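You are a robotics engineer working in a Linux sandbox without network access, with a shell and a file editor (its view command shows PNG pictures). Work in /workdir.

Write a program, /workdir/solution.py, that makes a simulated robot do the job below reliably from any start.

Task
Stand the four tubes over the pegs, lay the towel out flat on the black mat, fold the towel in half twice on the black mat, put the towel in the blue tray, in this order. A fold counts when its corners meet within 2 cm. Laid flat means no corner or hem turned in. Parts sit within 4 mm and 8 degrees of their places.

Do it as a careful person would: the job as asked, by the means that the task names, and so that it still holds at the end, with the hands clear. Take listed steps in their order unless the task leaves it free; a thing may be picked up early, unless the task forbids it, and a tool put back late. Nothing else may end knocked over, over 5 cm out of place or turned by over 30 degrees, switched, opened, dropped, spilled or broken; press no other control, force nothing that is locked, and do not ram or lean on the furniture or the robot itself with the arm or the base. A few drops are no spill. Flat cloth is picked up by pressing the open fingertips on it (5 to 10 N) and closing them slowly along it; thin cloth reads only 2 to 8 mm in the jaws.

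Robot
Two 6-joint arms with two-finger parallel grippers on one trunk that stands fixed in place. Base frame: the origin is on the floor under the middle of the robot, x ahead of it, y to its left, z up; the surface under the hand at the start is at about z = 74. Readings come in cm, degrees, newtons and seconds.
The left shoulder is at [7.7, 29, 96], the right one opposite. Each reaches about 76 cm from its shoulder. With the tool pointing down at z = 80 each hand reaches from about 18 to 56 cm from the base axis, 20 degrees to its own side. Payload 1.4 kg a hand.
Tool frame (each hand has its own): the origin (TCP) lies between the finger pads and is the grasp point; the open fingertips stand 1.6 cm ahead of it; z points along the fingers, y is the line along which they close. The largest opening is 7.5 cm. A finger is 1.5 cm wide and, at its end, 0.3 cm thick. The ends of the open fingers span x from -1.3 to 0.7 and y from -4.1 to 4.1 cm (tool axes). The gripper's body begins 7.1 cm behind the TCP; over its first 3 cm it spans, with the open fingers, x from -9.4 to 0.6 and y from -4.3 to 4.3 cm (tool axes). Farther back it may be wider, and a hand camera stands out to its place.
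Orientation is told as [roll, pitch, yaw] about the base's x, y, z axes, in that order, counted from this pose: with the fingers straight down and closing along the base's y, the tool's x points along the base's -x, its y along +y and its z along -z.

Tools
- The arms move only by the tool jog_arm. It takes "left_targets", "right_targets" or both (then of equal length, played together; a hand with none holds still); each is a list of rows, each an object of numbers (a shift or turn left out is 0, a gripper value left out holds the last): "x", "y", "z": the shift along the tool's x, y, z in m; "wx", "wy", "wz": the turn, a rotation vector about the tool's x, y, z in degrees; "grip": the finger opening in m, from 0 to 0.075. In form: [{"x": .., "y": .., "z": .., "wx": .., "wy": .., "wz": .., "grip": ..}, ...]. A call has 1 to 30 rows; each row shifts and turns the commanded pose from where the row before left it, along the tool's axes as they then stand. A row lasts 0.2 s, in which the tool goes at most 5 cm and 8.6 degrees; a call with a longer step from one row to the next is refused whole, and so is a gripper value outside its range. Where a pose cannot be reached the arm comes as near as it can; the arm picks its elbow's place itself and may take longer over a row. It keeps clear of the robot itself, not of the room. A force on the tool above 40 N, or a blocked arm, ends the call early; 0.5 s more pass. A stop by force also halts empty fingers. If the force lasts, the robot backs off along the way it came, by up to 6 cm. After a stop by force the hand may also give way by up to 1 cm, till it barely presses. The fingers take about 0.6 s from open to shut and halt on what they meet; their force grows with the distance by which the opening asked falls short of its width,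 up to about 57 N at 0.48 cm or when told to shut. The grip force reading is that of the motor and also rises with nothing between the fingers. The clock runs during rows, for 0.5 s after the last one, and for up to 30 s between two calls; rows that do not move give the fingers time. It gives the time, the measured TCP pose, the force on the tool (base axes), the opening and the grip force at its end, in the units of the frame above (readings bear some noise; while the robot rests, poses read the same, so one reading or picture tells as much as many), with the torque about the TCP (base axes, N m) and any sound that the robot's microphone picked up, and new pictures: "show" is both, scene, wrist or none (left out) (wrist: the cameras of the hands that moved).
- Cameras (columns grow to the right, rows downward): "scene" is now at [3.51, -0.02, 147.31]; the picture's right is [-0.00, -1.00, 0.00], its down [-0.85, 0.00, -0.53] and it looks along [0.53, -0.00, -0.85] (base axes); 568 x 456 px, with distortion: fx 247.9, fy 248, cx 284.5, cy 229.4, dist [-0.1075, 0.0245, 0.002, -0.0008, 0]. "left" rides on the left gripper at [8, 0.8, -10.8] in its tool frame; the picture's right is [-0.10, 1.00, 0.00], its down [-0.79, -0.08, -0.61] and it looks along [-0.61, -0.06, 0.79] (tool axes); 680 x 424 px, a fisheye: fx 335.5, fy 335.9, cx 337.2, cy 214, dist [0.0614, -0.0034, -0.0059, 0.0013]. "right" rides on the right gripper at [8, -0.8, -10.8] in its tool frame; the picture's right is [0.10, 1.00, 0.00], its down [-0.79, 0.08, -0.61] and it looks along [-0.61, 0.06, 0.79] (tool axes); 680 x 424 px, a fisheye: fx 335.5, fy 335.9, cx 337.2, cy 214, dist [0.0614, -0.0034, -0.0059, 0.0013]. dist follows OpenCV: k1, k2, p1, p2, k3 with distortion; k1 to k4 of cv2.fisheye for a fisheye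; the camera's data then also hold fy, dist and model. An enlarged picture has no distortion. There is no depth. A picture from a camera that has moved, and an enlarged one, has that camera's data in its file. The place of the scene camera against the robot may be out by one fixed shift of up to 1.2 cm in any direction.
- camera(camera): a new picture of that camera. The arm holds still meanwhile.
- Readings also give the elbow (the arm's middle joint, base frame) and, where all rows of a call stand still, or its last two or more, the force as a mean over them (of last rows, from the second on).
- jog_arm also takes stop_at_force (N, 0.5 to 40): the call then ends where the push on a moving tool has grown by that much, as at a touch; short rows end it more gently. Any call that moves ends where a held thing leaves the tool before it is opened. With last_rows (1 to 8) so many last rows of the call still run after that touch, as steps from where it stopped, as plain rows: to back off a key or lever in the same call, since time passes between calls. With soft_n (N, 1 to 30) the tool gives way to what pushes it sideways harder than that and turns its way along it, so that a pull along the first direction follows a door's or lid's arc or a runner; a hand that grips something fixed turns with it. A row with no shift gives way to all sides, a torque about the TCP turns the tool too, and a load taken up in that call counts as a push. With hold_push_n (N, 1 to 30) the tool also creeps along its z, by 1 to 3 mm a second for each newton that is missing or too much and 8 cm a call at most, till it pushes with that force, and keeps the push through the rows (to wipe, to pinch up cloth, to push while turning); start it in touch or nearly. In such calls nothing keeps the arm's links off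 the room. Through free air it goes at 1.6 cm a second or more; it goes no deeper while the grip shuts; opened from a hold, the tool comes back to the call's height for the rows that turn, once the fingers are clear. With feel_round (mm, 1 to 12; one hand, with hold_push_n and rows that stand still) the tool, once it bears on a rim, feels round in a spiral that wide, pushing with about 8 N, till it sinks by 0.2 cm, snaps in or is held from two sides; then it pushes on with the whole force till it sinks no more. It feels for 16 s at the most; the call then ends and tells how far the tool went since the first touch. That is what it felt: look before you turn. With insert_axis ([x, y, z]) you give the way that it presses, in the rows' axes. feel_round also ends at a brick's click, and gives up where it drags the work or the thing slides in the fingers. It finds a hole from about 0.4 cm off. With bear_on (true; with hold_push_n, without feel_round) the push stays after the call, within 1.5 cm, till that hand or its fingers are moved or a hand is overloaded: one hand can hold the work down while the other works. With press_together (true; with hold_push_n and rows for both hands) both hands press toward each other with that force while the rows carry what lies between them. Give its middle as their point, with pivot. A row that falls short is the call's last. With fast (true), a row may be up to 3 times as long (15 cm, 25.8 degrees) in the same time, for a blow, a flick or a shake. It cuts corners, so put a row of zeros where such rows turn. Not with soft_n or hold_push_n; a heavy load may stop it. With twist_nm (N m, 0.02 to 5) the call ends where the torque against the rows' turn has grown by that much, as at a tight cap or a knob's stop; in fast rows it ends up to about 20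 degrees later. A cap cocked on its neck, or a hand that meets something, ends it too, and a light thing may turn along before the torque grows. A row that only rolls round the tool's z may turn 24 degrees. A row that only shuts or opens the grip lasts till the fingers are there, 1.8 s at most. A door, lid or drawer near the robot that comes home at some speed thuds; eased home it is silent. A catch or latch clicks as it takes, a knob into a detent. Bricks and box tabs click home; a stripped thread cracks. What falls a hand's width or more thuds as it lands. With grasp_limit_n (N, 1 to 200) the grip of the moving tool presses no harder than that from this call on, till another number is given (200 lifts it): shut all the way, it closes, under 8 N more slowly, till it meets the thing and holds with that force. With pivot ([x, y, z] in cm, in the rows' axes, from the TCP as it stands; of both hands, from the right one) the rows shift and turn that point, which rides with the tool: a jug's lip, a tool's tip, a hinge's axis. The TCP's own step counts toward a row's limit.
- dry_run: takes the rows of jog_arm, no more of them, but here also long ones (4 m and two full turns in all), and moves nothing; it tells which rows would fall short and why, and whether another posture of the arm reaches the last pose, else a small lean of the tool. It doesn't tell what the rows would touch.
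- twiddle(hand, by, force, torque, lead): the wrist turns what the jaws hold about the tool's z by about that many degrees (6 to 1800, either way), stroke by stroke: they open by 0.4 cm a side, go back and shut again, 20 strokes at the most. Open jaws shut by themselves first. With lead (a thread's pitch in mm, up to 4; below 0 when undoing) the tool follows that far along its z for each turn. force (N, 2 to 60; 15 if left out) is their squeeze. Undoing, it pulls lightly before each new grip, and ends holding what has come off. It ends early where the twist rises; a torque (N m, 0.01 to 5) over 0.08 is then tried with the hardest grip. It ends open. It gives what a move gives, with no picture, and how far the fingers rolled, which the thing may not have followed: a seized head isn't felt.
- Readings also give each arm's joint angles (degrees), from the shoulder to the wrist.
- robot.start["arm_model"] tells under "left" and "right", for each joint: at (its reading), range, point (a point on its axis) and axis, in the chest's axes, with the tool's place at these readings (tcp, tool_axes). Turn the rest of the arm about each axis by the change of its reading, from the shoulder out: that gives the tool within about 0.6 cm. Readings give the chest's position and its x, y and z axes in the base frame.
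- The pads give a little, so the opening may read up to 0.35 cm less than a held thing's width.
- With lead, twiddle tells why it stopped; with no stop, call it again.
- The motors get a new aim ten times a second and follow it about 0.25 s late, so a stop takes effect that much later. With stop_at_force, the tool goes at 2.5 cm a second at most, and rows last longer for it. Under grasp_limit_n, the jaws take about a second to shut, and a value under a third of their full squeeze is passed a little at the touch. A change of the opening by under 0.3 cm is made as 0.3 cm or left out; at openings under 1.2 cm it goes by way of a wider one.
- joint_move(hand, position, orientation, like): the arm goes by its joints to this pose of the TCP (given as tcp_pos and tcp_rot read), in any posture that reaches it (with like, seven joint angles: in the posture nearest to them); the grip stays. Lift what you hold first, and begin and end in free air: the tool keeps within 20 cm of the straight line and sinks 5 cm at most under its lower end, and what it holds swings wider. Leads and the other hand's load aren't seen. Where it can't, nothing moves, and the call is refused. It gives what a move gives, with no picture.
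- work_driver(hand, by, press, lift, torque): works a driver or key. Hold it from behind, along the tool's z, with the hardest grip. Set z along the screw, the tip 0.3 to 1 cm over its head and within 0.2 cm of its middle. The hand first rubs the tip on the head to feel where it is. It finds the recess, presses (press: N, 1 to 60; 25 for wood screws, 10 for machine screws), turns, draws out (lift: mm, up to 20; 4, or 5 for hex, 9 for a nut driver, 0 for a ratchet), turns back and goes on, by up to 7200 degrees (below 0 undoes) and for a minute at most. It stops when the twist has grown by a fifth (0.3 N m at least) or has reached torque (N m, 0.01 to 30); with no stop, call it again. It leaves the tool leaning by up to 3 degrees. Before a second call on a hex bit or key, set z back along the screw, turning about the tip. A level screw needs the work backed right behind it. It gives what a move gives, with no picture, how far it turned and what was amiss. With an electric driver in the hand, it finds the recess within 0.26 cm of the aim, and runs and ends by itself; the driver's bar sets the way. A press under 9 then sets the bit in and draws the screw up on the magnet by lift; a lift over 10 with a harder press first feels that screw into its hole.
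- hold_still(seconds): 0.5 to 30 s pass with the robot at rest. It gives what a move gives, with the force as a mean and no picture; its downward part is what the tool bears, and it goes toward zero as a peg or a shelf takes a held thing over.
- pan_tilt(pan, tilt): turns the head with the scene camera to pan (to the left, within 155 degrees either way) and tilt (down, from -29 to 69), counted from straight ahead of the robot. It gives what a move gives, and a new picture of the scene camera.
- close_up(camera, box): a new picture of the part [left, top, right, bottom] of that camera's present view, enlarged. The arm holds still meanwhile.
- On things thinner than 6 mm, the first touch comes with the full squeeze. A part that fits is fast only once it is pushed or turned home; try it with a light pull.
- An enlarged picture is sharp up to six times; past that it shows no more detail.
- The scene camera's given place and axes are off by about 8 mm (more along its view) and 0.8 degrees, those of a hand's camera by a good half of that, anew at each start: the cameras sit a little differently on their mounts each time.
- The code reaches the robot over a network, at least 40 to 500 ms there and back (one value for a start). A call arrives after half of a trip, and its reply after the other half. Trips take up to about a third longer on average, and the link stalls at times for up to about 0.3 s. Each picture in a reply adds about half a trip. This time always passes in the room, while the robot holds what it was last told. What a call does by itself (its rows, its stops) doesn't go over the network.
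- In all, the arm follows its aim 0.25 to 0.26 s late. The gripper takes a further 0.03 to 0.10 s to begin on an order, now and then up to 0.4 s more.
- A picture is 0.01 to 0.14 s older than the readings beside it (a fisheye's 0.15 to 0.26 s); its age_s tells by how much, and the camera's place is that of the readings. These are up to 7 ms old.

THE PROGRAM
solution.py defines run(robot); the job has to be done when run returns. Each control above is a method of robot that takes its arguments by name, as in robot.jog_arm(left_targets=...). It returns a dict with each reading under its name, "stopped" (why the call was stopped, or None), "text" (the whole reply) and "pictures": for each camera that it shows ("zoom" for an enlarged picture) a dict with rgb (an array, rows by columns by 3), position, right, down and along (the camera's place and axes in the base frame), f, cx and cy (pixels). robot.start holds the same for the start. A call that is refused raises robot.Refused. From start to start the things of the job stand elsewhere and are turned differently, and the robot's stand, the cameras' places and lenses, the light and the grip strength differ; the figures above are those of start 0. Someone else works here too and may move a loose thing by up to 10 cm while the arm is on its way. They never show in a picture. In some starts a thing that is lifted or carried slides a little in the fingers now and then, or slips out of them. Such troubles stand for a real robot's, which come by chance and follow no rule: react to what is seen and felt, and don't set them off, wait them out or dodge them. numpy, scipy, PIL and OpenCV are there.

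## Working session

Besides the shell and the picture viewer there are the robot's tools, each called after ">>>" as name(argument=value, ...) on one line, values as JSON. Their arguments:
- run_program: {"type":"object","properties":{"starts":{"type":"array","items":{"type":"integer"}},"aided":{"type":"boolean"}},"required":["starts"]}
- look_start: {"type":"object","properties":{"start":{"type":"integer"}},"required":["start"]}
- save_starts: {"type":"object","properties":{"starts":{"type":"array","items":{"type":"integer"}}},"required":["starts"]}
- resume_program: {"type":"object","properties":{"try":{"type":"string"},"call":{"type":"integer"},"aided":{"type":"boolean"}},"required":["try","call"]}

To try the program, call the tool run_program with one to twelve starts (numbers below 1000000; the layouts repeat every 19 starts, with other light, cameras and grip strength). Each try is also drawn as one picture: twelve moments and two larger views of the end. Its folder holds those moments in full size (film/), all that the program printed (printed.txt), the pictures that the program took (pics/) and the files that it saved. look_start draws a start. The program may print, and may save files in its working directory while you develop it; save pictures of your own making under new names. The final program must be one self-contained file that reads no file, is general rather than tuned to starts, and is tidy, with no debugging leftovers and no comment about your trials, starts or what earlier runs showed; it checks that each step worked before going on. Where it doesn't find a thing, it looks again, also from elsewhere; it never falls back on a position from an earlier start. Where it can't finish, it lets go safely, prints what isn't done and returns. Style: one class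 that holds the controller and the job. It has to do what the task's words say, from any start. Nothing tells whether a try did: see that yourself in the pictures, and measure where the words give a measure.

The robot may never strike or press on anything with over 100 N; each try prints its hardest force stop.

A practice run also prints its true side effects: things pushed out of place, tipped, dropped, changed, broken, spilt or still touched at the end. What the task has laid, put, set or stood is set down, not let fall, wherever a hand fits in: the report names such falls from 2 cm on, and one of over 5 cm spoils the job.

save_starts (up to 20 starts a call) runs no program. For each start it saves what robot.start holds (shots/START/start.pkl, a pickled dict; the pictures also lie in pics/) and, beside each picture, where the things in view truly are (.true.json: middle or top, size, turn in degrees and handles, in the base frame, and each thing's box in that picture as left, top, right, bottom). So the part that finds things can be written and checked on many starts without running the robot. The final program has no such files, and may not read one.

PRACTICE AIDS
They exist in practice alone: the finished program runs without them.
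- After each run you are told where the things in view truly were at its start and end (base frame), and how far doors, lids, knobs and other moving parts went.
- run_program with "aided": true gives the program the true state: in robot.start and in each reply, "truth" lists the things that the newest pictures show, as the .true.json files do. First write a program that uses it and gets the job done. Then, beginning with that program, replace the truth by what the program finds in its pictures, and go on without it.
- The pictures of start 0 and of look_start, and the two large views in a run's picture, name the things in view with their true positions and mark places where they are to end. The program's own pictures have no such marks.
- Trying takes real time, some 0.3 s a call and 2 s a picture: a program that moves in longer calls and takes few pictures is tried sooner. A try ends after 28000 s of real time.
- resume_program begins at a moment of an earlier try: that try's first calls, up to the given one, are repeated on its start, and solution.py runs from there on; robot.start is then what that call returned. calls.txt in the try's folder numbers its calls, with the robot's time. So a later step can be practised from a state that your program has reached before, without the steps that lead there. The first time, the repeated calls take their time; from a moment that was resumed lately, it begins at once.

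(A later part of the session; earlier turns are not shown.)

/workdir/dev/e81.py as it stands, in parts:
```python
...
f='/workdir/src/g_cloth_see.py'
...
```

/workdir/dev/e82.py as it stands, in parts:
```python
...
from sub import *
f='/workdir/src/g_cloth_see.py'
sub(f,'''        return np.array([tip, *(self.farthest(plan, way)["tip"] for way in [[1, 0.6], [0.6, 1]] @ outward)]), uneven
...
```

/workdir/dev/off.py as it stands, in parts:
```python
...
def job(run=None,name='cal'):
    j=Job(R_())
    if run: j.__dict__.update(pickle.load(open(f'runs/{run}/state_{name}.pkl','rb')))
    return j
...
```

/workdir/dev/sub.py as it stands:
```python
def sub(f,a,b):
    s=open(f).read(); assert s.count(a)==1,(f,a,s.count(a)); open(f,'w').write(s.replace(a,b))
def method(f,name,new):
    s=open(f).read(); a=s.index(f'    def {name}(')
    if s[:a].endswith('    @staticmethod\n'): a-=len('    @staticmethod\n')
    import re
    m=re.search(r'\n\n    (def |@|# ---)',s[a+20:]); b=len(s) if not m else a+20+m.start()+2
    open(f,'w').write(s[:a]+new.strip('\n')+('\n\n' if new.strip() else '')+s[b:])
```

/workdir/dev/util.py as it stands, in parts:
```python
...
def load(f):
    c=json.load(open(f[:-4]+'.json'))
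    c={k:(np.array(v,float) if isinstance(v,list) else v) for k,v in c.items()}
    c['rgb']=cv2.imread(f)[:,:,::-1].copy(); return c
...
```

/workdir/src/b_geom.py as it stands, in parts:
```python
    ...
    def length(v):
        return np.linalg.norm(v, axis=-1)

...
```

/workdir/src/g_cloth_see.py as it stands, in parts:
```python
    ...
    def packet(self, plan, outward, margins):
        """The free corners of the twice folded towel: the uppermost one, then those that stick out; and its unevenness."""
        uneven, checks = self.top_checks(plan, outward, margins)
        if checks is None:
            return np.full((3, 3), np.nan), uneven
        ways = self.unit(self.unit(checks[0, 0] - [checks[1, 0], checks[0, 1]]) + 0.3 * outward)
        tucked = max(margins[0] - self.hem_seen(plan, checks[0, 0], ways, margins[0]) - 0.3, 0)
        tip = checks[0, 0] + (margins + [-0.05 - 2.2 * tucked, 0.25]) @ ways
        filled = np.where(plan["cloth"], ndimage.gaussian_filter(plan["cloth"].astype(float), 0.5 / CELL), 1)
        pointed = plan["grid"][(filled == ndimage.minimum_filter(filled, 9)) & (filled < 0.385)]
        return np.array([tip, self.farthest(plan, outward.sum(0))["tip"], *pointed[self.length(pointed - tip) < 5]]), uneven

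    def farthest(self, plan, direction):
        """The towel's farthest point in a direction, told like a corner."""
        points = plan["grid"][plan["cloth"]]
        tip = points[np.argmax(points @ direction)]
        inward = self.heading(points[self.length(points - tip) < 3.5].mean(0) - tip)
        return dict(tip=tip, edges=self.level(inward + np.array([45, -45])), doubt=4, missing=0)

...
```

```bash
cd /workdir && python3 - <<'E'
import sys; sys.path.insert(0,'dev')
from sub import sub
sub('src/g_cloth_see.py','''        return np.array([tip, self.farthest(plan, outward.sum(0))["tip"], *pointed[self.length(pointed - tip) < 5]]), uneven
''','''        pointed = pointed[(self.length(pointed - tip) < 5) & ((pointed - tip) @ outward[1] > -1.3)]
        return np.array([tip, self.farthest(plan, outward.sum(0))["tip"], *pointed]), uneven
''')
E
cat > dev/t96.py <<'E'
from off import *
j=job(); f=lambda v:'('+','.join(f'{x:4.1f}' for x in v)+')'
def pxy(L): return np.linalg.norm(L[:,None,:2]-L[:,:2],axis=2).max()
rows=[]
for d in pickle.load(open('/tmp/packs.pkl','rb')):
    plan,L,o=d['plan'],d['L'],d['outward']; c,u=j.packet(plan,o,d['m']); S=np.r_[c,d['hidden']]
    rows.append((d['tag'],pxy(L),f"est {pxy(S):.1f} u {u:.2f} area {plan['area']:.0f}",d['name'],*[f((L[i]-L[0])@o.T) for i in (1,2,3)],'tip err',f((c[0]-L[3])@o.T),'m',d['m'],'<<<' if (pxy(L)>2)!=(pxy(S)>1.75 or u>1.35) else ''))
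for r in sorted(rows): print(r[0],'%.1f'%r[1],*r[2:])
E
python3 dev/t96.py
```

```text
fold2 1.0 est 1.4 u 0.56 area 211 141:152:0690 ( 0.0, 1.0) (-0.4, 0.2) ( 0.1, 0.2) tip err (-0.4, 0.2) m [2.15 1.55] 
fold2 1.0 est 1.3 u 0.29 area 212 148:171:0769 ( 0.2, 0.8) ( 0.5,-0.0) (-0.1,-0.2) tip err (-0.7, 0.2) m [2.4  1.55] 
fold2 1.1 est 1.1 u 0.57 area 217 148:175:0891 ( 0.3,-0.1) (-0.3, 0.8) (-0.1,-0.1) tip err ( 0.2,-0.1) m [3.1  2.25] 
fold2 1.1 est 1.5 u 0.62 area 218 147:158:0578 (-0.2, 1.0) (-0.4, 0.7) (-0.1,-0.1) tip err (-0.1,-0.0) m [2.4  1.55] 
fold2 1.2 est 0.9 u 0.39 area 220 148:172:0747 (-0.2, 1.0) (-0.3, 1.2) ( 0.1, 0.9) tip err (-0.2, 0.2) m [3.   2.35] 
fold2 1.3 est 1.6 u 0.54 area 219 147:157:0594 ( 0.1, 0.9) ( 0.5,-0.3) ( 0.1,-0.3) tip err ( 0.0, 0.2) m [2.4  1.55] 
fold2 1.3 est 1.1 u 0.44 area 224 141:144:0812 (-0.4, 1.1) (-0.8, 1.0) (-0.3, 0.6) tip err (-0.1,-0.1) m [2.8  2.35] 
fold2 1.3 est 1.9 u 0.66 area 212 141:151:0695 ( 0.0, 0.6) ( 0.3, 0.0) (-0.9,-0.4) tip err (-0.4, 0.4) m [2.2  1.45] <<<
fold2 1.4 est 1.3 u 0.56 area 220 147:162:0956 (-0.2, 1.0) ( 0.4, 0.3) ( 0.8,-0.0) tip err (-0.2, 0.2) m [2.3  1.55] 
fold2 1.4 est 1.5 u 0.58 area 220 148:175:0865 ( 0.3, 0.1) (-0.5, 1.3) (-0.5, 0.6) tip err (-0.0,-0.2) m [3.1  2.25] 
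fold2 1.4 est 1.3 u 0.65 area 226 148:174:0476 (-0.2, 0.5) ( 0.0, 1.1) ( 0.8,-0.1) tip err (-0.1, 0.3) m [2.2  1.55] 
fold2 1.5 est 1.6 u 0.53 area 230 148:170:0726 ( 0.2, 0.4) (-0.0, 0.9) ( 0.4,-0.5) tip err ( 0.2,-0.1) m [3.3  2.35] 
fold2 1.5 est 0.9 u 0.46 area 217 148:175:0878 ( 0.3, 0.1) (-0.4, 1.4) ( 0.0, 0.6) tip err (-0.1,-0.1) m [3.1  2.25] 
fold2 1.5 est 1.6 u 0.48 area 233 148:169:0598 (-0.3, 1.5) ( 0.7, 0.5) (-0.2, 0.8) tip err ( 0.3,-0.3) m [3.1  2.35] 
fold2 1.6 est 1.3 u 0.64 area 230 147:162:0546 (-0.7, 1.4) ( 0.6, 1.2) ( 0.5, 0.5) tip err ( 0.1,-0.1) m [3.25 2.35] 
fold2 1.6 est 1.8 u 0.44 area 226 148:176:0533 ( 0.3, 1.2) ( 1.2,-0.1) ( 0.8,-0.3) tip err (-0.1, 0.4) m [2.4  1.55] <<<
fold2 1.6 est 1.3 u 0.41 area 214 148:177:0479 ( 0.0, 1.1) (-0.1, 0.5) ( 0.1,-0.5) tip err ( 0.1, 0.5) m [2.4  1.55] 
fold2 1.7 est 1.8 u 0.75 area 230 148:169:0584 (-0.4, 1.2) ( 0.3,-0.3) (-0.8,-0.2) tip err ( 0.4,-0.4) m [3.1  2.35] <<<
fold2 1.7 est 1.9 u 0.42 area 226 148:170:0758 ( 0.1, 0.6) (-0.5, 1.6) (-0.1, 0.4) tip err ( 0.1, 0.0) m [3.3  2.35] <<<
fold2 1.7 est 1.9 u 0.45 area 225 148:170:0776 ( 0.1, 0.6) (-0.5, 1.6) (-0.1, 0.4) tip err ( 0.1, 0.0) m [3.3  2.35] <<<
fold2 1.7 est 2.2 u 0.62 area 221 141:150:0510 (-0.3, 0.6) ( 0.1, 1.7) ( 0.2, 0.6) tip err (-0.2,-0.5) m [2.9  2.25] <<<
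fold2 1.7 est 1.9 u 0.34 area 228 148:170:0740 ( 0.1, 0.6) (-0.6, 1.6) (-0.2, 0.4) tip err ( 0.2, 0.0) m [3.3  2.35] <<<
fold2 1.7 est 1.4 u 0.68 area 219 148:178:1048 (-0.2, 0.7) ( 1.4, 0.0) ( 0.1,-0.3) tip err (-0.2, 0.3) m [2.2  1.45] 
fold2 1.8 est 2.3 u 0.72 area 228 147:160:0410 ( 0.7, 0.1) (-0.5, 1.4) ( 0.1,-0.3) tip err (-0.2, 0.4) m [2.5  1.65] <<<
fold2 1.8 est 1.9 u 0.76 area 214 141:155:0761 ( 0.1, 1.0) ( 0.3, 0.8) (-0.9,-0.5) tip err ( 0.0,-0.1) m [2.1  1.55] <<<
fold2 1.8 est 2.8 u 0.87 area 224 148:168:1229 ( 0.9, 0.7) ( 1.7,-0.5) ( 0.0,-0.9) tip err ( 0.4, 0.2) m [2.5  1.55] <<<
fold2 1.9 est 1.9 u 0.63 area 216 148:178:1034 (-0.1, 0.6) ( 1.1,-0.7) (-0.6,-1.2) tip err ( 0.5, 0.2) m [2.2  1.45] <<<
fold2 1.9 est 1.5 u 0.55 area 220 148:173:0682 (-0.6, 0.8) (-0.3, 0.4) (-1.9,-0.2) tip err ( 0.4, 0.3) m [2.1  1.55] 
fold2 1.9 est 1.9 u 0.56 area 226 148:179:0812 ( 0.3, 0.6) (-0.4, 1.9) ( 0.2, 0.5) tip err (-0.0, 0.4) m [2.4  1.55] <<<
fold2 2.0 est 2.9 u 0.91 area 223 148:168:1242 ( 1.0, 0.7) ( 1.9,-0.5) ( 0.3,-0.6) tip err ( 0.2, 0.4) m [2.5  1.55] <<<
fold2 2.0 est 2.2 u 0.76 area 221 148:178:1074 (-0.3, 1.1) ( 1.5, 0.3) ( 0.6,-0.2) tip err (-1.0, 0.5) m [2.2  1.45] <<<
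fold2 2.0 est 2.2 u 0.88 area 238 147:165:0654 (-0.5, 1.0) ( 1.0,-0.3) ( 0.9, 0.3) tip err ( 0.4,-0.5) m [3.3  2.35] <<<
fold2 2.0 est 2.0 u 0.92 area 223 148:178:1061 (-0.1, 0.7) ( 1.7,-0.2) ( 0.8,-0.9) tip err ( 0.1, 0.2) m [2.2  1.45] 
fold2 2.0 est 2.3 u 0.84 area 216 141:153:0380 ( 0.3, 1.3) (-0.2, 1.1) (-0.1,-0.7) tip err ( 0.4, 0.1) m [2.4  1.55] 
fold2 2.1 est 1.9 u 0.84 area 214 147:160:0912 ( 0.2, 0.6) (-0.5, 1.1) ( 0.0,-0.9) tip err ( 0.1, 0.1) m [2.3  1.55] 
fold2 2.1 est 1.8 u 0.66 area 233 141:146:0789 ( 0.3, 0.4) ( 0.3, 0.2) (-1.5,-0.7) tip err ( 0.6,-0.4) m [3.3  2.35] 
fold2 2.2 est 2.1 u 0.63 area 227 148:176:0519 ( 0.4, 1.1) ( 1.2,-0.2) ( 0.4,-1.1) tip err ( 0.0, 0.2) m [2.4  1.55] 
fold2 2.2 est 1.9 u 0.68 area 219 147:159:0476 ( 0.1, 1.0) ( 0.4, 0.5) (-1.2,-0.8) tip err ( 0.3, 0.0) m [2.4  1.55] 
fold2 2.2 est 2.0 u 0.80 area 219 148:179:0563 ( 0.2, 0.9) (-0.3, 1.6) (-1.1,-0.5) tip err ( 0.7, 0.3) m [2.3  1.55] 
fold2 2.3 est 2.1 u 0.95 area 225 148:172:0461 ( 0.6, 2.2) ( 0.3, 2.0) ( 0.5, 0.6) tip err (-0.0, 0.2) m [2.3  1.55] 
fold2 2.3 est 3.7 u 1.48 area 222 148:172:0474 ( 0.6, 2.2) ( 0.2, 2.0) ( 0.6, 0.4) tip err (-3.5, 0.5) m [2.3  1.55] 
fold2 2.3 est 4.8 u 2.50 area 215 148:173:1295 (-0.5, 0.3) ( 0.1, 0.2) (-2.1,-0.4) tip err (-2.7, 0.0) m [3.2  2.25] 
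fold2 2.3 est 2.3 u 0.66 area 235 141:146:0538 (-0.3, 1.1) ( 0.2, 0.6) (-1.9,-0.3) tip err ( 0.6,-0.4) m [3.2  2.25] 
fold2 2.3 est 2.3 u 0.73 area 222 141:145:0693 (-0.1, 1.0) (-0.6,-0.7) (-0.8,-1.2) tip err ( 0.2, 0.1) m [2.3  1.55] 
fold2 2.4 est 2.6 u 0.80 area 240 147:161:0444 (-0.5, 1.3) ( 1.3, 0.3) ( 1.1,-0.5) tip err ( 0.1,-0.2) m [3.2  2.35] 
fold2 2.5 est 3.5 u 1.30 area 232 141:151:0392 (-0.7,-0.2) ( 1.0, 1.0) ( 0.5,-1.4) tip err ( 0.6, 0.0) m [3.4  1.55] 
fold2 2.5 est 2.0 u 0.71 area 224 148:179:0550 ( 0.0, 1.1) (-0.7, 1.9) (-2.0,-0.2) tip err ( 0.8, 0.4) m [2.3  1.55] 
fold2 2.5 est 1.4 u 0.41 area 212 148:170:1001 (-0.3, 1.6) (-1.9,-0.3) ( 0.0, 0.5) tip err (-0.2, 0.3) m [2.4  1.45] <<<
fold2 2.5 est 1.6 u 0.50 area 217 148:168:1202 (-0.5, 1.2) (-0.2, 0.2) (-2.5,-0.3) tip err ( 2.6, 0.1) m [2.5  1.55] <<<
fold2 2.6 est 2.4 u 0.95 area 212 148:172:0447 ( 0.2, 1.2) (-0.6, 1.0) (-1.0,-1.1) tip err (-0.1, 0.2) m [2.3  1.55] 
fold2 2.7 est 2.5 u 0.42 area 217 148:168:1215 (-0.5, 1.2) (-0.4, 0.5) (-2.7,-0.0) tip err ( 0.4, 0.3) m [2.5  1.55] 
fold2 2.8 est 2.9 u 0.83 area 212 141:148:0446 ( 0.7, 0.4) (-0.8, 1.2) (-0.1,-1.5) tip err ( 0.2,-0.0) m [2.5  1.55] 
fold2 2.8 est 4.9 u 1.71 area 217 141:153:0757 ( 0.1, 0.6) (-0.3,-0.3) ( 0.4,-2.2) tip err (-4.5, 0.8) m [2.4  1.55] 
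fold2 2.9 est 2.9 u 0.70 area 240 148:178:0449 ( 0.4, 2.7) ( 1.4, 2.5) (-0.1, 0.5) tip err ( 0.4, 0.3) m [2.5  1.55] 
fold2 2.9 est 0.9 u 0.48 area 215 141:144:0480 (-0.5, 0.2) (-2.5,-0.2) ( 0.4,-0.5) tip err (-0.0, 0.0) m [3.3  2.25] <<<
fold2 3.0 est 3.1 u 0.81 area 243 148:178:0462 ( 0.4, 2.7) ( 1.7, 2.5) ( 0.5, 0.6) tip err ( 0.5, 0.3) m [2.5  1.55] 
fold2 3.0 est 2.7 u 0.80 area 234 148:173:1025 (-0.2, 1.4) ( 0.4, 0.4) ( 2.0,-0.7) tip err (-1.5, 0.6) m [2.15 1.55] 
fold2 3.1 est 2.9 u 0.79 area 232 148:173:1011 (-0.3, 1.4) ( 0.3, 0.4) ( 1.7,-1.0) tip err (-1.5, 0.6) m [2.15 1.55] 
fold2 3.1 est 3.2 u 0.87 area 229 148:173:0997 (-0.3, 1.1) ( 0.2,-0.2) ( 1.3,-1.6) tip err (-1.1, 0.3) m [2.15 1.55] 
fold2 3.2 est 3.0 u 0.74 area 225 148:168:0584 (-0.5, 1.2) ( 0.2,-0.8) ( 0.5,-1.8) tip err (-0.1, 0.2) m [2.35 1.55] 
fold2 3.2 est 1.6 u 0.49 area 209 148:170:0988 (-0.3, 1.5) (-2.4,-0.9) (-0.3,-0.4) tip err (-0.4, 0.3) m [2.4  1.45] <<<
fold2 3.2 est 3.9 u 0.43 area 222 148:168:0598 (-1.1, 3.0) (-0.4, 1.4) (-0.2, 1.3) tip err (-0.3, 0.1) m [2.35 1.55] 
fold2 3.2 est 2.7 u 0.78 area 223 148:178:0436 ( 0.0, 0.8) ( 0.2, 0.1) (-1.6,-2.0) tip err ( 0.7, 0.2) m [2.5  1.55] 
fold2 3.2 est 2.8 u 1.00 area 224 147:163:0848 (-0.5, 0.9) (-1.7, 1.3) ( 0.6,-1.0) tip err ( 0.4, 0.1) m [3.3  2.35] 
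fold2 3.3 est 3.4 u 1.14 area 233 141:154:0616 (-0.8, 0.9) ( 0.2,-1.0) ( 0.7,-2.0) tip err ( 0.1,-0.2) m [2.3  1.55] 
fold2 3.7 est 3.6 u 1.31 area 229 147:167:0578 (-0.4,-0.3) (-0.7, 2.6) (-0.4,-1.1) tip err ( 0.1,-0.2) m [2.1  2.25] 
fold2 5.6 est 2.0 u 0.56 area 215 141:149:0642 ( 0.3, 1.2) (-4.4,-2.0) ( 0.4,-1.1) tip err (-0.5, 0.5) m [2.45 1.55] 
fold2 7.7 est 6.6 u 1.97 area 251 147:156:0523 ( 0.6, 1.9) ( 0.9, 0.2) ( 4.1,-4.9) tip err (-5.9, 1.1) m [3.1  2.35] 
fold2 7.9 est 2.5 u 2.15 area 203 148:178:0739 ( 0.3, 0.6) (-0.2,-4.7) (-2.8,-6.7) tip err ( 1.6, 5.7) m [2.3  1.45] 
fold2 8.6 est 5.2 u 1.76 area 197 147:164:0524 ( 0.0, 1.2) ( 0.5,-2.1) (-1.6,-7.2) tip err ( 0.9, 3.4) m [2.45 1.55] 
tray 1.0 est 1.0 u 0.50 area 222 148:171:0789 ( 0.3, 0.9) ( 0.6, 0.2) (-0.0, 0.2) tip err (-0.2,-0.2) m [2.4  1.55] 
tray 1.0 est 1.2 u 0.77 area 229 147:158:0608 (-0.1, 0.8) (-0.2, 0.4) ( 0.3,-0.1) tip err (-0.2,-0.3) m [2.4  1.55] 
tray 1.0 est 0.8 u 0.60 area 220 148:177:0499 ( 0.4, 0.8) ( 0.1, 0.4) ( 0.4,-0.2) tip err (-0.0, 0.0) m [2.4  1.55] 
tray 1.2 est 0.8 u 0.50 area 219 147:157:0636 ( 0.0, 1.2) ( 0.4, 0.2) (-0.1, 0.5) tip err ( 0.1,-0.4) m [2.4  1.55] 
tray 1.3 est 0.3 u 0.48 area 223 148:172:0768 (-0.0, 0.7) (-0.2, 1.0) ( 0.3, 1.2) tip err ( 0.1,-0.5) m [3.   2.35] 
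tray 1.3 est 0.4 u 0.49 area 233 148:169:0637 (-0.3, 0.1) ( 0.6,-0.8) (-0.1,-0.4) tip err ( 0.2,-0.2) m [3.1  2.35] 
tray 1.3 est 1.4 u 0.68 area 232 148:174:0496 (-0.1, 0.4) ( 0.1, 0.2) ( 0.9,-0.3) tip err (-0.1,-0.1) m [2.2  1.55] 
tray 1.4 est 0.3 u 0.49 area 225 148:175:0911 ( 0.4, 0.4) (-0.2, 1.3) (-0.0, 1.4) tip err ( 0.0,-0.5) m [3.1  2.25] 
tray 1.4 est 1.5 u 0.65 area 229 148:176:0553 ( 0.5, 1.1) ( 1.4,-0.0) ( 1.1,-0.2) tip err ( 0.1,-0.3) m [2.4  1.55] 
tray 1.5 est 1.5 u 0.59 area 230 148:176:0567 ( 0.5, 1.1) ( 1.4,-0.1) ( 1.1,-0.3) tip err ( 0.1,-0.3) m [2.4  1.55] 
tray 1.7 est 1.5 u 0.65 area 213 147:160:0983 ( 0.2, 0.6) (-0.4, 0.4) ( 0.7,-0.9) tip err (-0.1,-0.2) m [2.3  1.55] 
tray 1.7 est 0.2 u 0.62 area 239 147:165:0699 (-0.6, 1.2) ( 1.1, 0.8) ( 0.8, 1.1) tip err ( 0.2,-0.4) m [3.3  2.35] 
tray 1.8 est 0.2 u 0.62 area 235 147:162:0577 (-0.6, 1.6) ( 0.7, 1.6) ( 1.0, 1.5) tip err ( 0.3,-0.3) m [3.25 2.35] 
tray 1.9 est 0.7 u 1.51 area 227 148:173:0702 (-0.4, 0.8) (-0.1, 0.2) (-1.9,-0.0) tip err ( 0.9, 0.6) m [2.1  1.55] <<<
tray 1.9 est 1.8 u 0.51 area 226 147:162:0999 (-0.2, 1.2) ( 0.1, 0.6) ( 0.9,-0.3) tip err (-0.1, 0.0) m [2.3  1.55] <<<
tray 2.1 est 1.9 u 0.72 area 222 147:159:0519 ( 0.1, 1.3) ( 0.3, 0.8) (-1.5,-0.1) tip err ( 0.4,-0.0) m [2.4  1.55] 
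tray 2.3 est 2.2 u 0.46 area 246 147:161:0502 (-1.0, 2.1) ( 0.7, 0.9) ( 0.4, 0.7) tip err ( 0.2,-0.2) m [3.2  2.35] 
tray 2.4 est 1.8 u 0.61 area 219 148:170:1022 (-0.2, 1.2) (-1.7,-0.6) ( 0.3, 0.2) tip err (-0.4,-0.6) m [2.4  1.45] 
tray 2.4 est 1.4 u 0.56 area 220 148:170:1036 (-0.2, 1.3) (-1.6,-0.6) ( 0.5, 0.2) tip err (-0.3,-0.5) m [2.4  1.45] <<<
tray 2.4 est 1.2 u 0.50 area 218 148:170:1051 (-0.1, 1.3) (-1.6,-0.6) ( 0.6, 0.3) tip err (-0.3,-0.5) m [2.4  1.45] <<<
tray 2.5 est 2.1 u 0.51 area 244 148:169:0622 (-0.3, 1.4) ( 0.7,-0.9) (-0.1,-0.5) tip err ( 0.3,-0.2) m [3.1  2.35] 
tray 3.3 est 3.5 u 1.03 area 239 147:167:0637 ( 0.4,-1.4) ( 0.3, 1.0) ( 0.8,-2.3) tip err ( 0.1,-0.3) m [2.1  2.25] 
tray 3.5 est 2.1 u 0.46 area 239 147:163:0919 (-0.3, 1.4) (-2.6, 1.4) ( 0.6,-0.0) tip err ( 0.4,-0.6) m [3.3  2.35] 
tray 5.1 est 4.4 u 1.24 area 233 147:160:0443 ( 0.7, 0.4) (-0.6, 0.7) ( 2.5,-3.3) tip err (-0.0,-0.5) m [2.5  1.65] 
tray 9.0 est 0.9 u 0.67 area 213 147:164:0556 ( 0.4, 0.9) ( 0.6,-4.1) (-1.0,-8.0) tip err ( 0.6, 8.0) m [2.45 1.55] <<<
```

```bash
cd /workdir && cat dev/t91.py; wc -l /tmp/passes.txt; cut -c1-170 /tmp/passes.txt | sed -n 1,140p
```

```text
from off import *
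import re
from multiprocessing import Pool
def one(r):
    out=[]; j=job(r.split('/')[-1],'tubes'); ev=''
    for l in open(r+'/log.txt'):
        t=l.split()[1][2:] if l.startswith('[') else ''
        if ' shot ' in l and ' see ' in l:
            name=l.split()[4]; v=view(r+'/'+name+'.png'); middle, half = j.mat[:2] + [3, 0], j.mat[3:] + [6, 2.5]
            plan=j.towel_plan(v,middle,half,MAT_Z+0.3); plan['corners']=j.corners(plan); tw=j.spread(plan); s=f"{r[-3:]} {name[2:6]} t={float(t):5.0f} [{ev:28}] area {plan['area']:4.0f} c{len(plan['corners'])}"; ev=''
            if tw:
                C=tw['corners']; lean=(C[2:]-C[:2]).mean(0)@j.unit((C[::2]-C[1::2]).sum(0)); off_mat=(np.abs((C[:,:2]-j.mat[:2])@j.about(2,j.mat[2])[:2,:2])-j.mat[3:]).max(0)
                s+=f" miss {tw['missing'].round(1)} lean {lean:4.1f} offmat {off_mat.round(1)} x {C[:,0].min():.1f} {C[:,0].max():.1f} "+('P' if j.well_placed(tw,0) else '-')+('F' if j.lies_flat(tw,0) else '-')
            out.append(s)
        if ' PINCH ' in l: ev+=('p' if 'PINCH True' in l else 'x')
        if ' MARK hung' in l: ev+=' h%.0f'%float(l.split()[-1])
        if ' TRAIL ' in l: ev+=' trail'
        if ' SLIDE see ' in l: ev+=' sm'
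        if ' BLOCKED ' in l: ev=ev[-8:]+' BLK'
        if '"tag": "flat"' in l: out.append('   -> accepted')
    return out
if __name__=='__main__':
    for o in Pool(8).map(one,sorted(glob.glob('runs/'+sys.argv[1]))): print('\n'.join(o))
299 /tmp/passes.txt
168 0178 t=  283 [                            ] area    0 c0
168 0196 t=  317 [ trail                      ] area  174 c1
168 0215 t=  356 [p trail                     ] area  221 c2
168 0237 t=  411 [pp h20                      ] area  315 c2
168 0255 t=  446 [xx                          ] area  308 c2
168 0278 t=  514 [pp h17                      ] area  343 c1
168 0307 t=  580 [pp h30                      ] area  379 c1
168 0330 t=  644 [pp h23                      ] area  506 c3
168 0365 t=  701 [ BLK                        ] area  446 c2
168 0390 t=  762 [pp h18                      ] area  652 c3
168 0413 t=  824 [pp h32                      ] area  853 c4 miss [-0.1  1.7 -0.1 -0.2] lean -0.4 offmat [-2.4 -0.8] x 26.0 53.6 --
168 0440 t=  878 [pp h31                      ] area  856 c4 miss [-0.3 -0.3  0.1  0.8] lean  0.8 offmat [-0.3 -3.8] x 29.0 55.7 --
168 0463 t=  936 [pp h31                      ] area  842 c4 miss [ 0.   1.5 -0.3 -0.5] lean -0.5 offmat [-1.5 -1.9] x 26.9 54.4 --
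168 0484 t=  970 [ sm                         ] area  844 c4 miss [ 0.   1.  -0.2 -0.4] lean -0.5 offmat [-1.4 -1.9] x 27.0 54.5 P-
   -> accepted
168 0602 t= 1160 [ppp BLK                     ] area  225 c1
168 0620 t= 1196 [xx                          ] area  227 c1
168 0649 t= 1263 [pp h16 BLK                  ] area  232 c2
168 0670 t= 1312 [pp h19                      ] area  281 c3
168 0692 t= 1371 [pp h22                      ] area  705 c1
168 0715 t= 1428 [pp h29                      ] area  830 c4 miss [ 0.6  1.4  0.2 -0.1] lean -1.3 offmat [-2.3 -3. ] x 23.6 53.6 --
168 0734 t= 1459 [ sm                         ] area  836 c4 miss [ 0.6  1.2  0.2 -0.1] lean -1.3 offmat [-2.4 -3. ] x 23.5 53.6 --
168 0759 t= 1517 [pp h32                      ] area  860 c4 miss [-0.2 -0.2  0.3  1.4] lean  0.8 offmat [ 0.6 -3.7] x 30.7 56.5 --
168 0787 t= 1583 [pp h32                      ] area  741 c3
168 0809 t= 1636 [pp h32                      ] area  869 c4 miss [ 0.2 -0.2  0.2  1.8] lean  0.8 offmat [-0.4 -3.9] x 29.1 55.6 --
168 0831 t= 1699 [pp h31                      ] area  845 c4 miss [ 1.   1.8 -0.  -0.4] lean -0.6 offmat [-2.6 -2.1] x 27.0 53.4 --
168 0851 t= 1734 [ sm sm                      ] area  854 c4 miss [ 0.3  1.4 -0.  -0.3] lean -0.3 offmat [-2.5 -1.7] x 26.6 53.4 --
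168 0873 t= 1792 [pp h32                      ] area  861 c4 miss [0.6 0.  0.1 1.5] lean  0.3 offmat [-0.6 -3.1] x 27.9 55.4 --
168 0895 t= 1849 [pp h32                      ] area  820 c2 miss [1.3 1.6 0.4 0. ] lean -1.1 offmat [-2. -1.] x 26.9 53.9 --
168 0916 t= 1884 [ sm sm                      ] area  833 c4 miss [0.4 1.3 0.4 0. ] lean -0.8 offmat [-2. -1.] x 26.3 53.9 --
168 0939 t= 1940 [pp h32                      ] area  860 c4 miss [ 1.  -0.3 -0.1  1.4] lean  0.4 offmat [-0.6 -3.2] x 28.2 55.3 --
168 0959 t= 1972 [ sm                         ] area  863 c4 miss [ 0.4 -0.2 -0.1  1.4] lean  0.4 offmat [-0.6 -3.2] x 28.3 55.3 --
168 0985 t= 2027 [pp h32                      ] area  841 c3
168 1008 t= 2086 [pp h32                      ] area  851 c4 miss [1.1 0.7 0.2 1.5] lean  0.3 offmat [-1.7 -3.9] x 28.3 54.2 --
168 1027 t= 2118 [ sm sm                      ] area  856 c4 miss [0.6 0.2 0.2 1.4] lean  0.3 offmat [-1.8 -4. ] x 28.3 54.1 --
168 1050 t= 2171 [pp h31                      ] area  852 c4 miss [0.3 0.2 0.3 1.5] lean  0.6 offmat [-1.1 -3.9] x 29.1 54.9 --
168 1078 t= 2230 [pp h33                      ] area  841 c3 miss [1.4 1.3 0.3 0.1] lean -0.9 offmat [-1.8 -2.5] x 27.9 54.2 P-
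168 1099 t= 2265 [ sm sm                      ] area  847 c4 miss [0.8 0.7 0.3 0.1] lean -1.0 offmat [-1.7 -2.5] x 27.6 54.2 PF
   -> accepted
168 1246 t= 2506 [ppp BLK                     ] area  225 c2
169 0173 t=  212 [                            ] area    2 c0
169 0195 t=  246 [ trail                      ] area  148 c2
169 0216 t=  278 [ trail                      ] area  223 c4
169 0247 t=  338 [pp h31                      ] area  583 c2
169 0272 t=  381 [pp h31                      ] area  840 c4 miss [ 1.   1.1  0.5 -0.2] lean -0.6 offmat [ 0.7 -2.1] x 29.1 55.8 --
169 0294 t=  410 [ sm sm                      ] area  844 c4 miss [ 0.4  0.7  0.5 -0.2] lean -0.7 offmat [ 0.7 -2.2] x 29.1 55.8 -F
169 0320 t=  454 [pp h31                      ] area  843 c3 miss [1.  0.3 0.1 0.2] lean  0.5 offmat [-0.6 -1.9] x 30.4 56.0 --
169 0339 t=  480 [ sm                         ] area  850 c4 miss [0.8 0.3 0.  0.2] lean  0.5 offmat [-0.7 -1.8] x 30.5 56.0 -F
169 0364 t=  529 [pp h31                      ] area  838 c4 miss [0.8 1.4 0.3 0.3] lean -0.5 offmat [ 0.2 -2.8] x 29.8 56.5 --
169 0385 t=  556 [ sm sm                      ] area  844 c4 miss [0.2 0.7 0.4 0.3] lean -0.4 offmat [ 0.3 -2.8] x 29.7 56.5 -F
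169 0412 t=  603 [pp h31                      ] area  842 c4 miss [ 0.9  0.6 -0.4  0.2] lean  0.4 offmat [-0.1 -2.9] x 30.0 56.2 --
169 0431 t=  628 [ sm                         ] area  849 c4 miss [ 1.   0.5 -0.3  0.3] lean  0.4 offmat [ 0.  -2.8] x 29.9 56.3 --
169 0453 t=  686 [pp h31                      ] area  837 c4 miss [0.7 1.4 0.4 0.3] lean -0.9 offmat [-0.7 -2.9] x 30.6 55.9 P-
169 0475 t=  714 [ sm sm                      ] area  843 c4 miss [0.2 0.8 0.4 0.3] lean -0.8 offmat [-0.5 -3. ] x 30.4 55.9 PF
   -> accepted
170 0174 t=  230 [                            ] area    0 c0
170 0194 t=  261 [ trail                      ] area  158 c2
170 0218 t=  304 [pp BLK                      ] area  218 c3
170 0245 t=  359 [pp h32                      ] area  450 c2
170 0267 t=  409 [pp h28                      ] area  744 c3
170 0289 t=  452 [pp h29                      ] area  730 c3
170 0324 t=  510 [pp h29 BLK                  ] area  729 c3
170 0350 t=  562 [pp h27                      ] area  756 c4
170 0374 t=  618 [pp h28                      ] area  778 c3
170 0392 t=  654 [p trail                     ] area  410 c3
170 0418 t=  705 [pp h40                      ] area  457 c1
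170 0443 t=  760 [pp h25                      ] area  791 c3
170 0470 t=  809 [pp h29                      ] area  847 c4 miss [1.1 0.7 0.2 1. ] lean  1.1 offmat [-0.7 -2.3] x 28.2 55.6 --
170 0490 t=  838 [ sm sm                      ] area  848 c4 miss [1.  0.3 0.2 1. ] lean  1.1 offmat [-0.7 -2.3] x 28.2 55.6 --
170 0516 t=  887 [pp h31                      ] area  850 c3 miss [0.6 0.8 0.9 0.1] lean -0.8 offmat [-2.4 -3.4] x 28.0 53.8 P-
170 0535 t=  914 [ sm                         ] area  852 c3 miss [0.5 0.4 0.8 0.2] lean -0.8 offmat [-2.4 -3.4] x 28.0 53.8 P-
170 0559 t=  964 [pp h31                      ] area  865 c4 miss [0.3 0.1 0.3 0.1] lean  0.8 offmat [-2.4 -3.9] x 27.3 53.6 -F
170 0581 t= 1016 [pp h32                      ] area  846 c4 miss [0.5 0.1 0.2 0.2] lean  0.8 offmat [-1.1 -3.8] x 28.7 55.2 -F
170 0603 t= 1071 [pp h31                      ] area  858 c4 miss [ 0.5  0.7  0.4 -0.1] lean -0.5 offmat [-1.6 -3.1] x 28.3 54.5 PF
170 0621 t= 1096 [ sm                         ] area  861 c4 miss [ 0.5  0.3  0.4 -0.1] lean -0.5 offmat [-1.6 -3.1] x 28.2 54.5 PF
   -> accepted
170 0797 t= 1330 [pppxxx BLK                  ] area  225 c1
170 0817 t= 1378 [pp h16                      ] area  308 c2
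170 0846 t= 1437 [pp h35                      ] area  601 c5
170 0870 t= 1486 [pp h32                      ] area  863 c4 miss [0.4 0.  0.  0.9] lean  0.1 offmat [-0.2 -4.4] x 29.7 56.1 P-
170 0894 t= 1538 [pp h31                      ] area  865 c4 miss [ 0.   0.   0.1 -0.2] lean -0.5 offmat [-1.8 -1.7] x 27.1 54.3 PF
   -> accepted
171 0178 t=  232 [                            ] area    0 c0
171 0196 t=  263 [ trail                      ] area  239 c1
171 0221 t=  317 [pp h21                      ] area  339 c3
171 0249 t=  374 [pp h23                      ] area  846 c4
171 0273 t=  427 [pp h31                      ] area  798 c3
171 0295 t=  477 [pp h31                      ] area  841 c3 miss [1.6 0.4 0.3 1.2] lean  0.6 offmat [ 0.3 -1.1] x 29.5 55.4 --
171 0315 t=  505 [ sm                         ] area  847 c4 miss [0.4 0.4 0.3 1.2] lean  0.7 offmat [ 0.1 -1.1] x 29.7 55.4 --
171 0336 t=  544 [ BLK                        ] area  833 c4 miss [0.4 0.2 0.1 1.4] lean  1.0 offmat [ 0.1 -0.9] x 29.7 55.5 --
171 0363 t=  596 [pp h30                      ] area  850 c3 miss [ 0.3  1.2  0.4 -0.3] lean -0.5 offmat [-1.2 -2.6] x 30.7 56.9 P-
171 0382 t=  621 [ sm                         ] area  855 c4 miss [ 0.2  1.1  0.4 -0.3] lean -0.4 offmat [-1.1 -2.7] x 30.6 56.9 P-
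171 0405 t=  670 [pp h31                      ] area  831 c3 miss [ 1.7  0.3 -0.1  0.4] lean  0.6 offmat [ 0.2 -0.2] x 29.6 56.4 --
171 0425 t=  697 [ sm                         ] area  835 c4 miss [ 0.6  0.4 -0.2  0.3] lean  0.8 offmat [-0.1 -0.2] x 29.8 56.4 --
171 0447 t=  750 [pp h31                      ] area  848 c4 miss [0.6 0.1 0.1 0.6] lean  0.8 offmat [-2.  -3.3] x 31.5 58.5 -F
171 0467 t=  778 [ sm                         ] area  852 c4 miss [ 0.3 -0.1 -0.   0.6] lean  0.6 offmat [-2.  -3.3] x 31.5 58.4 -F
171 0494 t=  829 [pp h31                      ] area  845 c4 miss [0.4 1.1 0.3 0.1] lean -0.7 offmat [-0.7 -2.6] x 30.2 57.3 P-
171 0514 t=  854 [ sm                         ] area  850 c4 miss [0.4 1.1 0.3 0. ] lean -0.7 offmat [-0.7 -2.6] x 30.2 57.2 P-
171 0540 t=  904 [pp h31                      ] area  826 c2
171 0567 t=  954 [pp h31                      ] area  853 c4 miss [0.2 1.8 0.7 0.2] lean -0.5 offmat [-0.1 -2. ] x 29.6 55.7 --
171 0588 t=  980 [ sm                         ] area  856 c4 miss [0.1 1.3 0.7 0.2] lean -0.5 offmat [-0.1 -2.1] x 29.6 55.7 P-
171 0613 t= 1030 [pp h31                      ] area  835 c3
171 0637 t= 1078 [pp h31                      ] area  855 c4 miss [0.2 1.5 0.7 0.1] lean -0.6 offmat [-0.9 -3.1] x 30.4 56.5 P-
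171 0656 t= 1103 [ sm                         ] area  859 c4 miss [0.2 1.  0.7 0.1] lean -0.5 offmat [-0.9 -3.1] x 30.4 56.5 P-
   -> accepted
172 0182 t=  233 [                            ] area    2 c0
172 0201 t=  264 [ trail                      ] area  224 c2
172 0226 t=  321 [pp h26                      ] area  397 c2
172 0251 t=  375 [pp h23                      ] area  742 c4
172 0278 t=  426 [pp h31                      ] area  856 c4 miss [ 1.7 -0.1  0.2  0.7] lean  0.1 offmat [-4.6 -1.9] x 29.1 55.9 P-
172 0299 t=  456 [ sm                         ] area  863 c4 miss [ 0.2 -0.1  0.2  0.7] lean  0.2 offmat [-4.6 -1.9] x 29.1 55.9 P-
172 0323 t=  502 [pp h32                      ] area  846 c4 miss [ 0.6  0.5 -0.2 -0.3] lean -0.6 offmat [-4.3 -2.8] x 29.7 55.9 PF
172 0342 t=  529 [ sm                         ] area  848 c4 miss [ 0.4  0.5 -0.2 -0.3] lean -0.6 offmat [-4.3 -2.8] x 29.6 55.9 PF
   -> accepted
172 0478 t=  706 [ppp BLK                     ] area  225 c1
172 0499 t=  757 [pp h18                      ] area  187 c5
172 0524 t=  810 [pp h27                      ] area  366 c3
172 0553 t=  862 [pp h31                      ] area  733 c3
172 0577 t=  910 [pp h32                      ] area  853 c4 miss [ 1.5  0.2 -0.3  0.1] lean  0.5 offmat [-4.2 -2. ] x 30.4 56.1 --
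172 0598 t=  939 [ sm                         ] area  861 c4 miss [ 0.4  0.3 -0.3  0.1] lean  0.4 offmat [-4.2 -2.1] x 30.3 56.1 -F
172 0625 t=  983 [pp h31                      ] area  847 c4 miss [ 0.6  0.9  0.1 -0.2] lean -0.5 offmat [-4.4 -2.5] x 29.2 55.8 P-
172 0644 t= 1011 [ sm sm                      ] area  854 c4 miss [ 0.2  0.4  0.1 -0.2] lean -0.5 offmat [-4.4 -2.5] x 29.0 55.8 PF
   -> accepted
173 0194 t=  323 [                            ] area    0 c0
173 0212 t=  360 [ trail                      ] area  344 c4
173 0238 t=  423 [pp h27                      ] area  414 c2
173 0264 t=  494 [pp h27                      ] area  560 c3
173 0290 t=  554 [pp h31                      ] area  578 c4
173 0311 t=  608 [pp h31                      ] area  538 c3
173 0334 t=  663 [pp h31                      ] area  547 c3
173 0359 t=  718 [pp h31                      ] area  844 c4 miss [1.  0.2 0.  0.6] lean  0.3 offmat [-1.1 -2.6] x 31.8 57.4 --
173 0378 t=  751 [ sm                         ] area  848 c4 miss [0.5 0.2 0.1 0.5] lean  0.4 offmat [-1.1 -2.6] x 31.8 57.4 -F
173 0401 t=  808 [pp h31                      ] area  852 c4 miss [ 0.4 -0.2 -0.1  0.5] lean  0.5 offmat [-0.9 -2.9] x 31.6 58.3 -F
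173 0426 t=  861 [pp h31                      ] area  806 c4
173 0450 t=  922 [pp h31                      ] area  845 c4 miss [ 1.1 -0.1  0.3  0.9] lean  0.6 offmat [-0.7 -1.9] x 31.3 56.9 --
173 0467 t=  952 [ sm                         ] area  849 c4 miss [ 0.4 -0.2  0.3  0.9] lean  0.6 offmat [-0.7 -1.9] x 31.3 57.0 --
173 0496 t= 1015 [pp h31 BLK                  ] area  786 c3
173 0521 t= 1068 [pp h30                      ] area  826 c4 miss [0.9 0.3 0.1 1.2] lean  0.3 offmat [-0.3 -1.7] x 31.0 56.3 --
173 0542 t= 1103 [ sm                         ] area  830 c4 miss [0.1 0.7 0.  1.2] lean  0.4 offmat [-0.1 -1.8] x 30.8 56.3 --
173 0566 t= 1158 [pp h31                      ] area  833 c3 miss [ 1.2  0.8  0.5 -0.2] lean -0.5 offmat [-0.5 -2.7] x 31.1 57.2 P-
```

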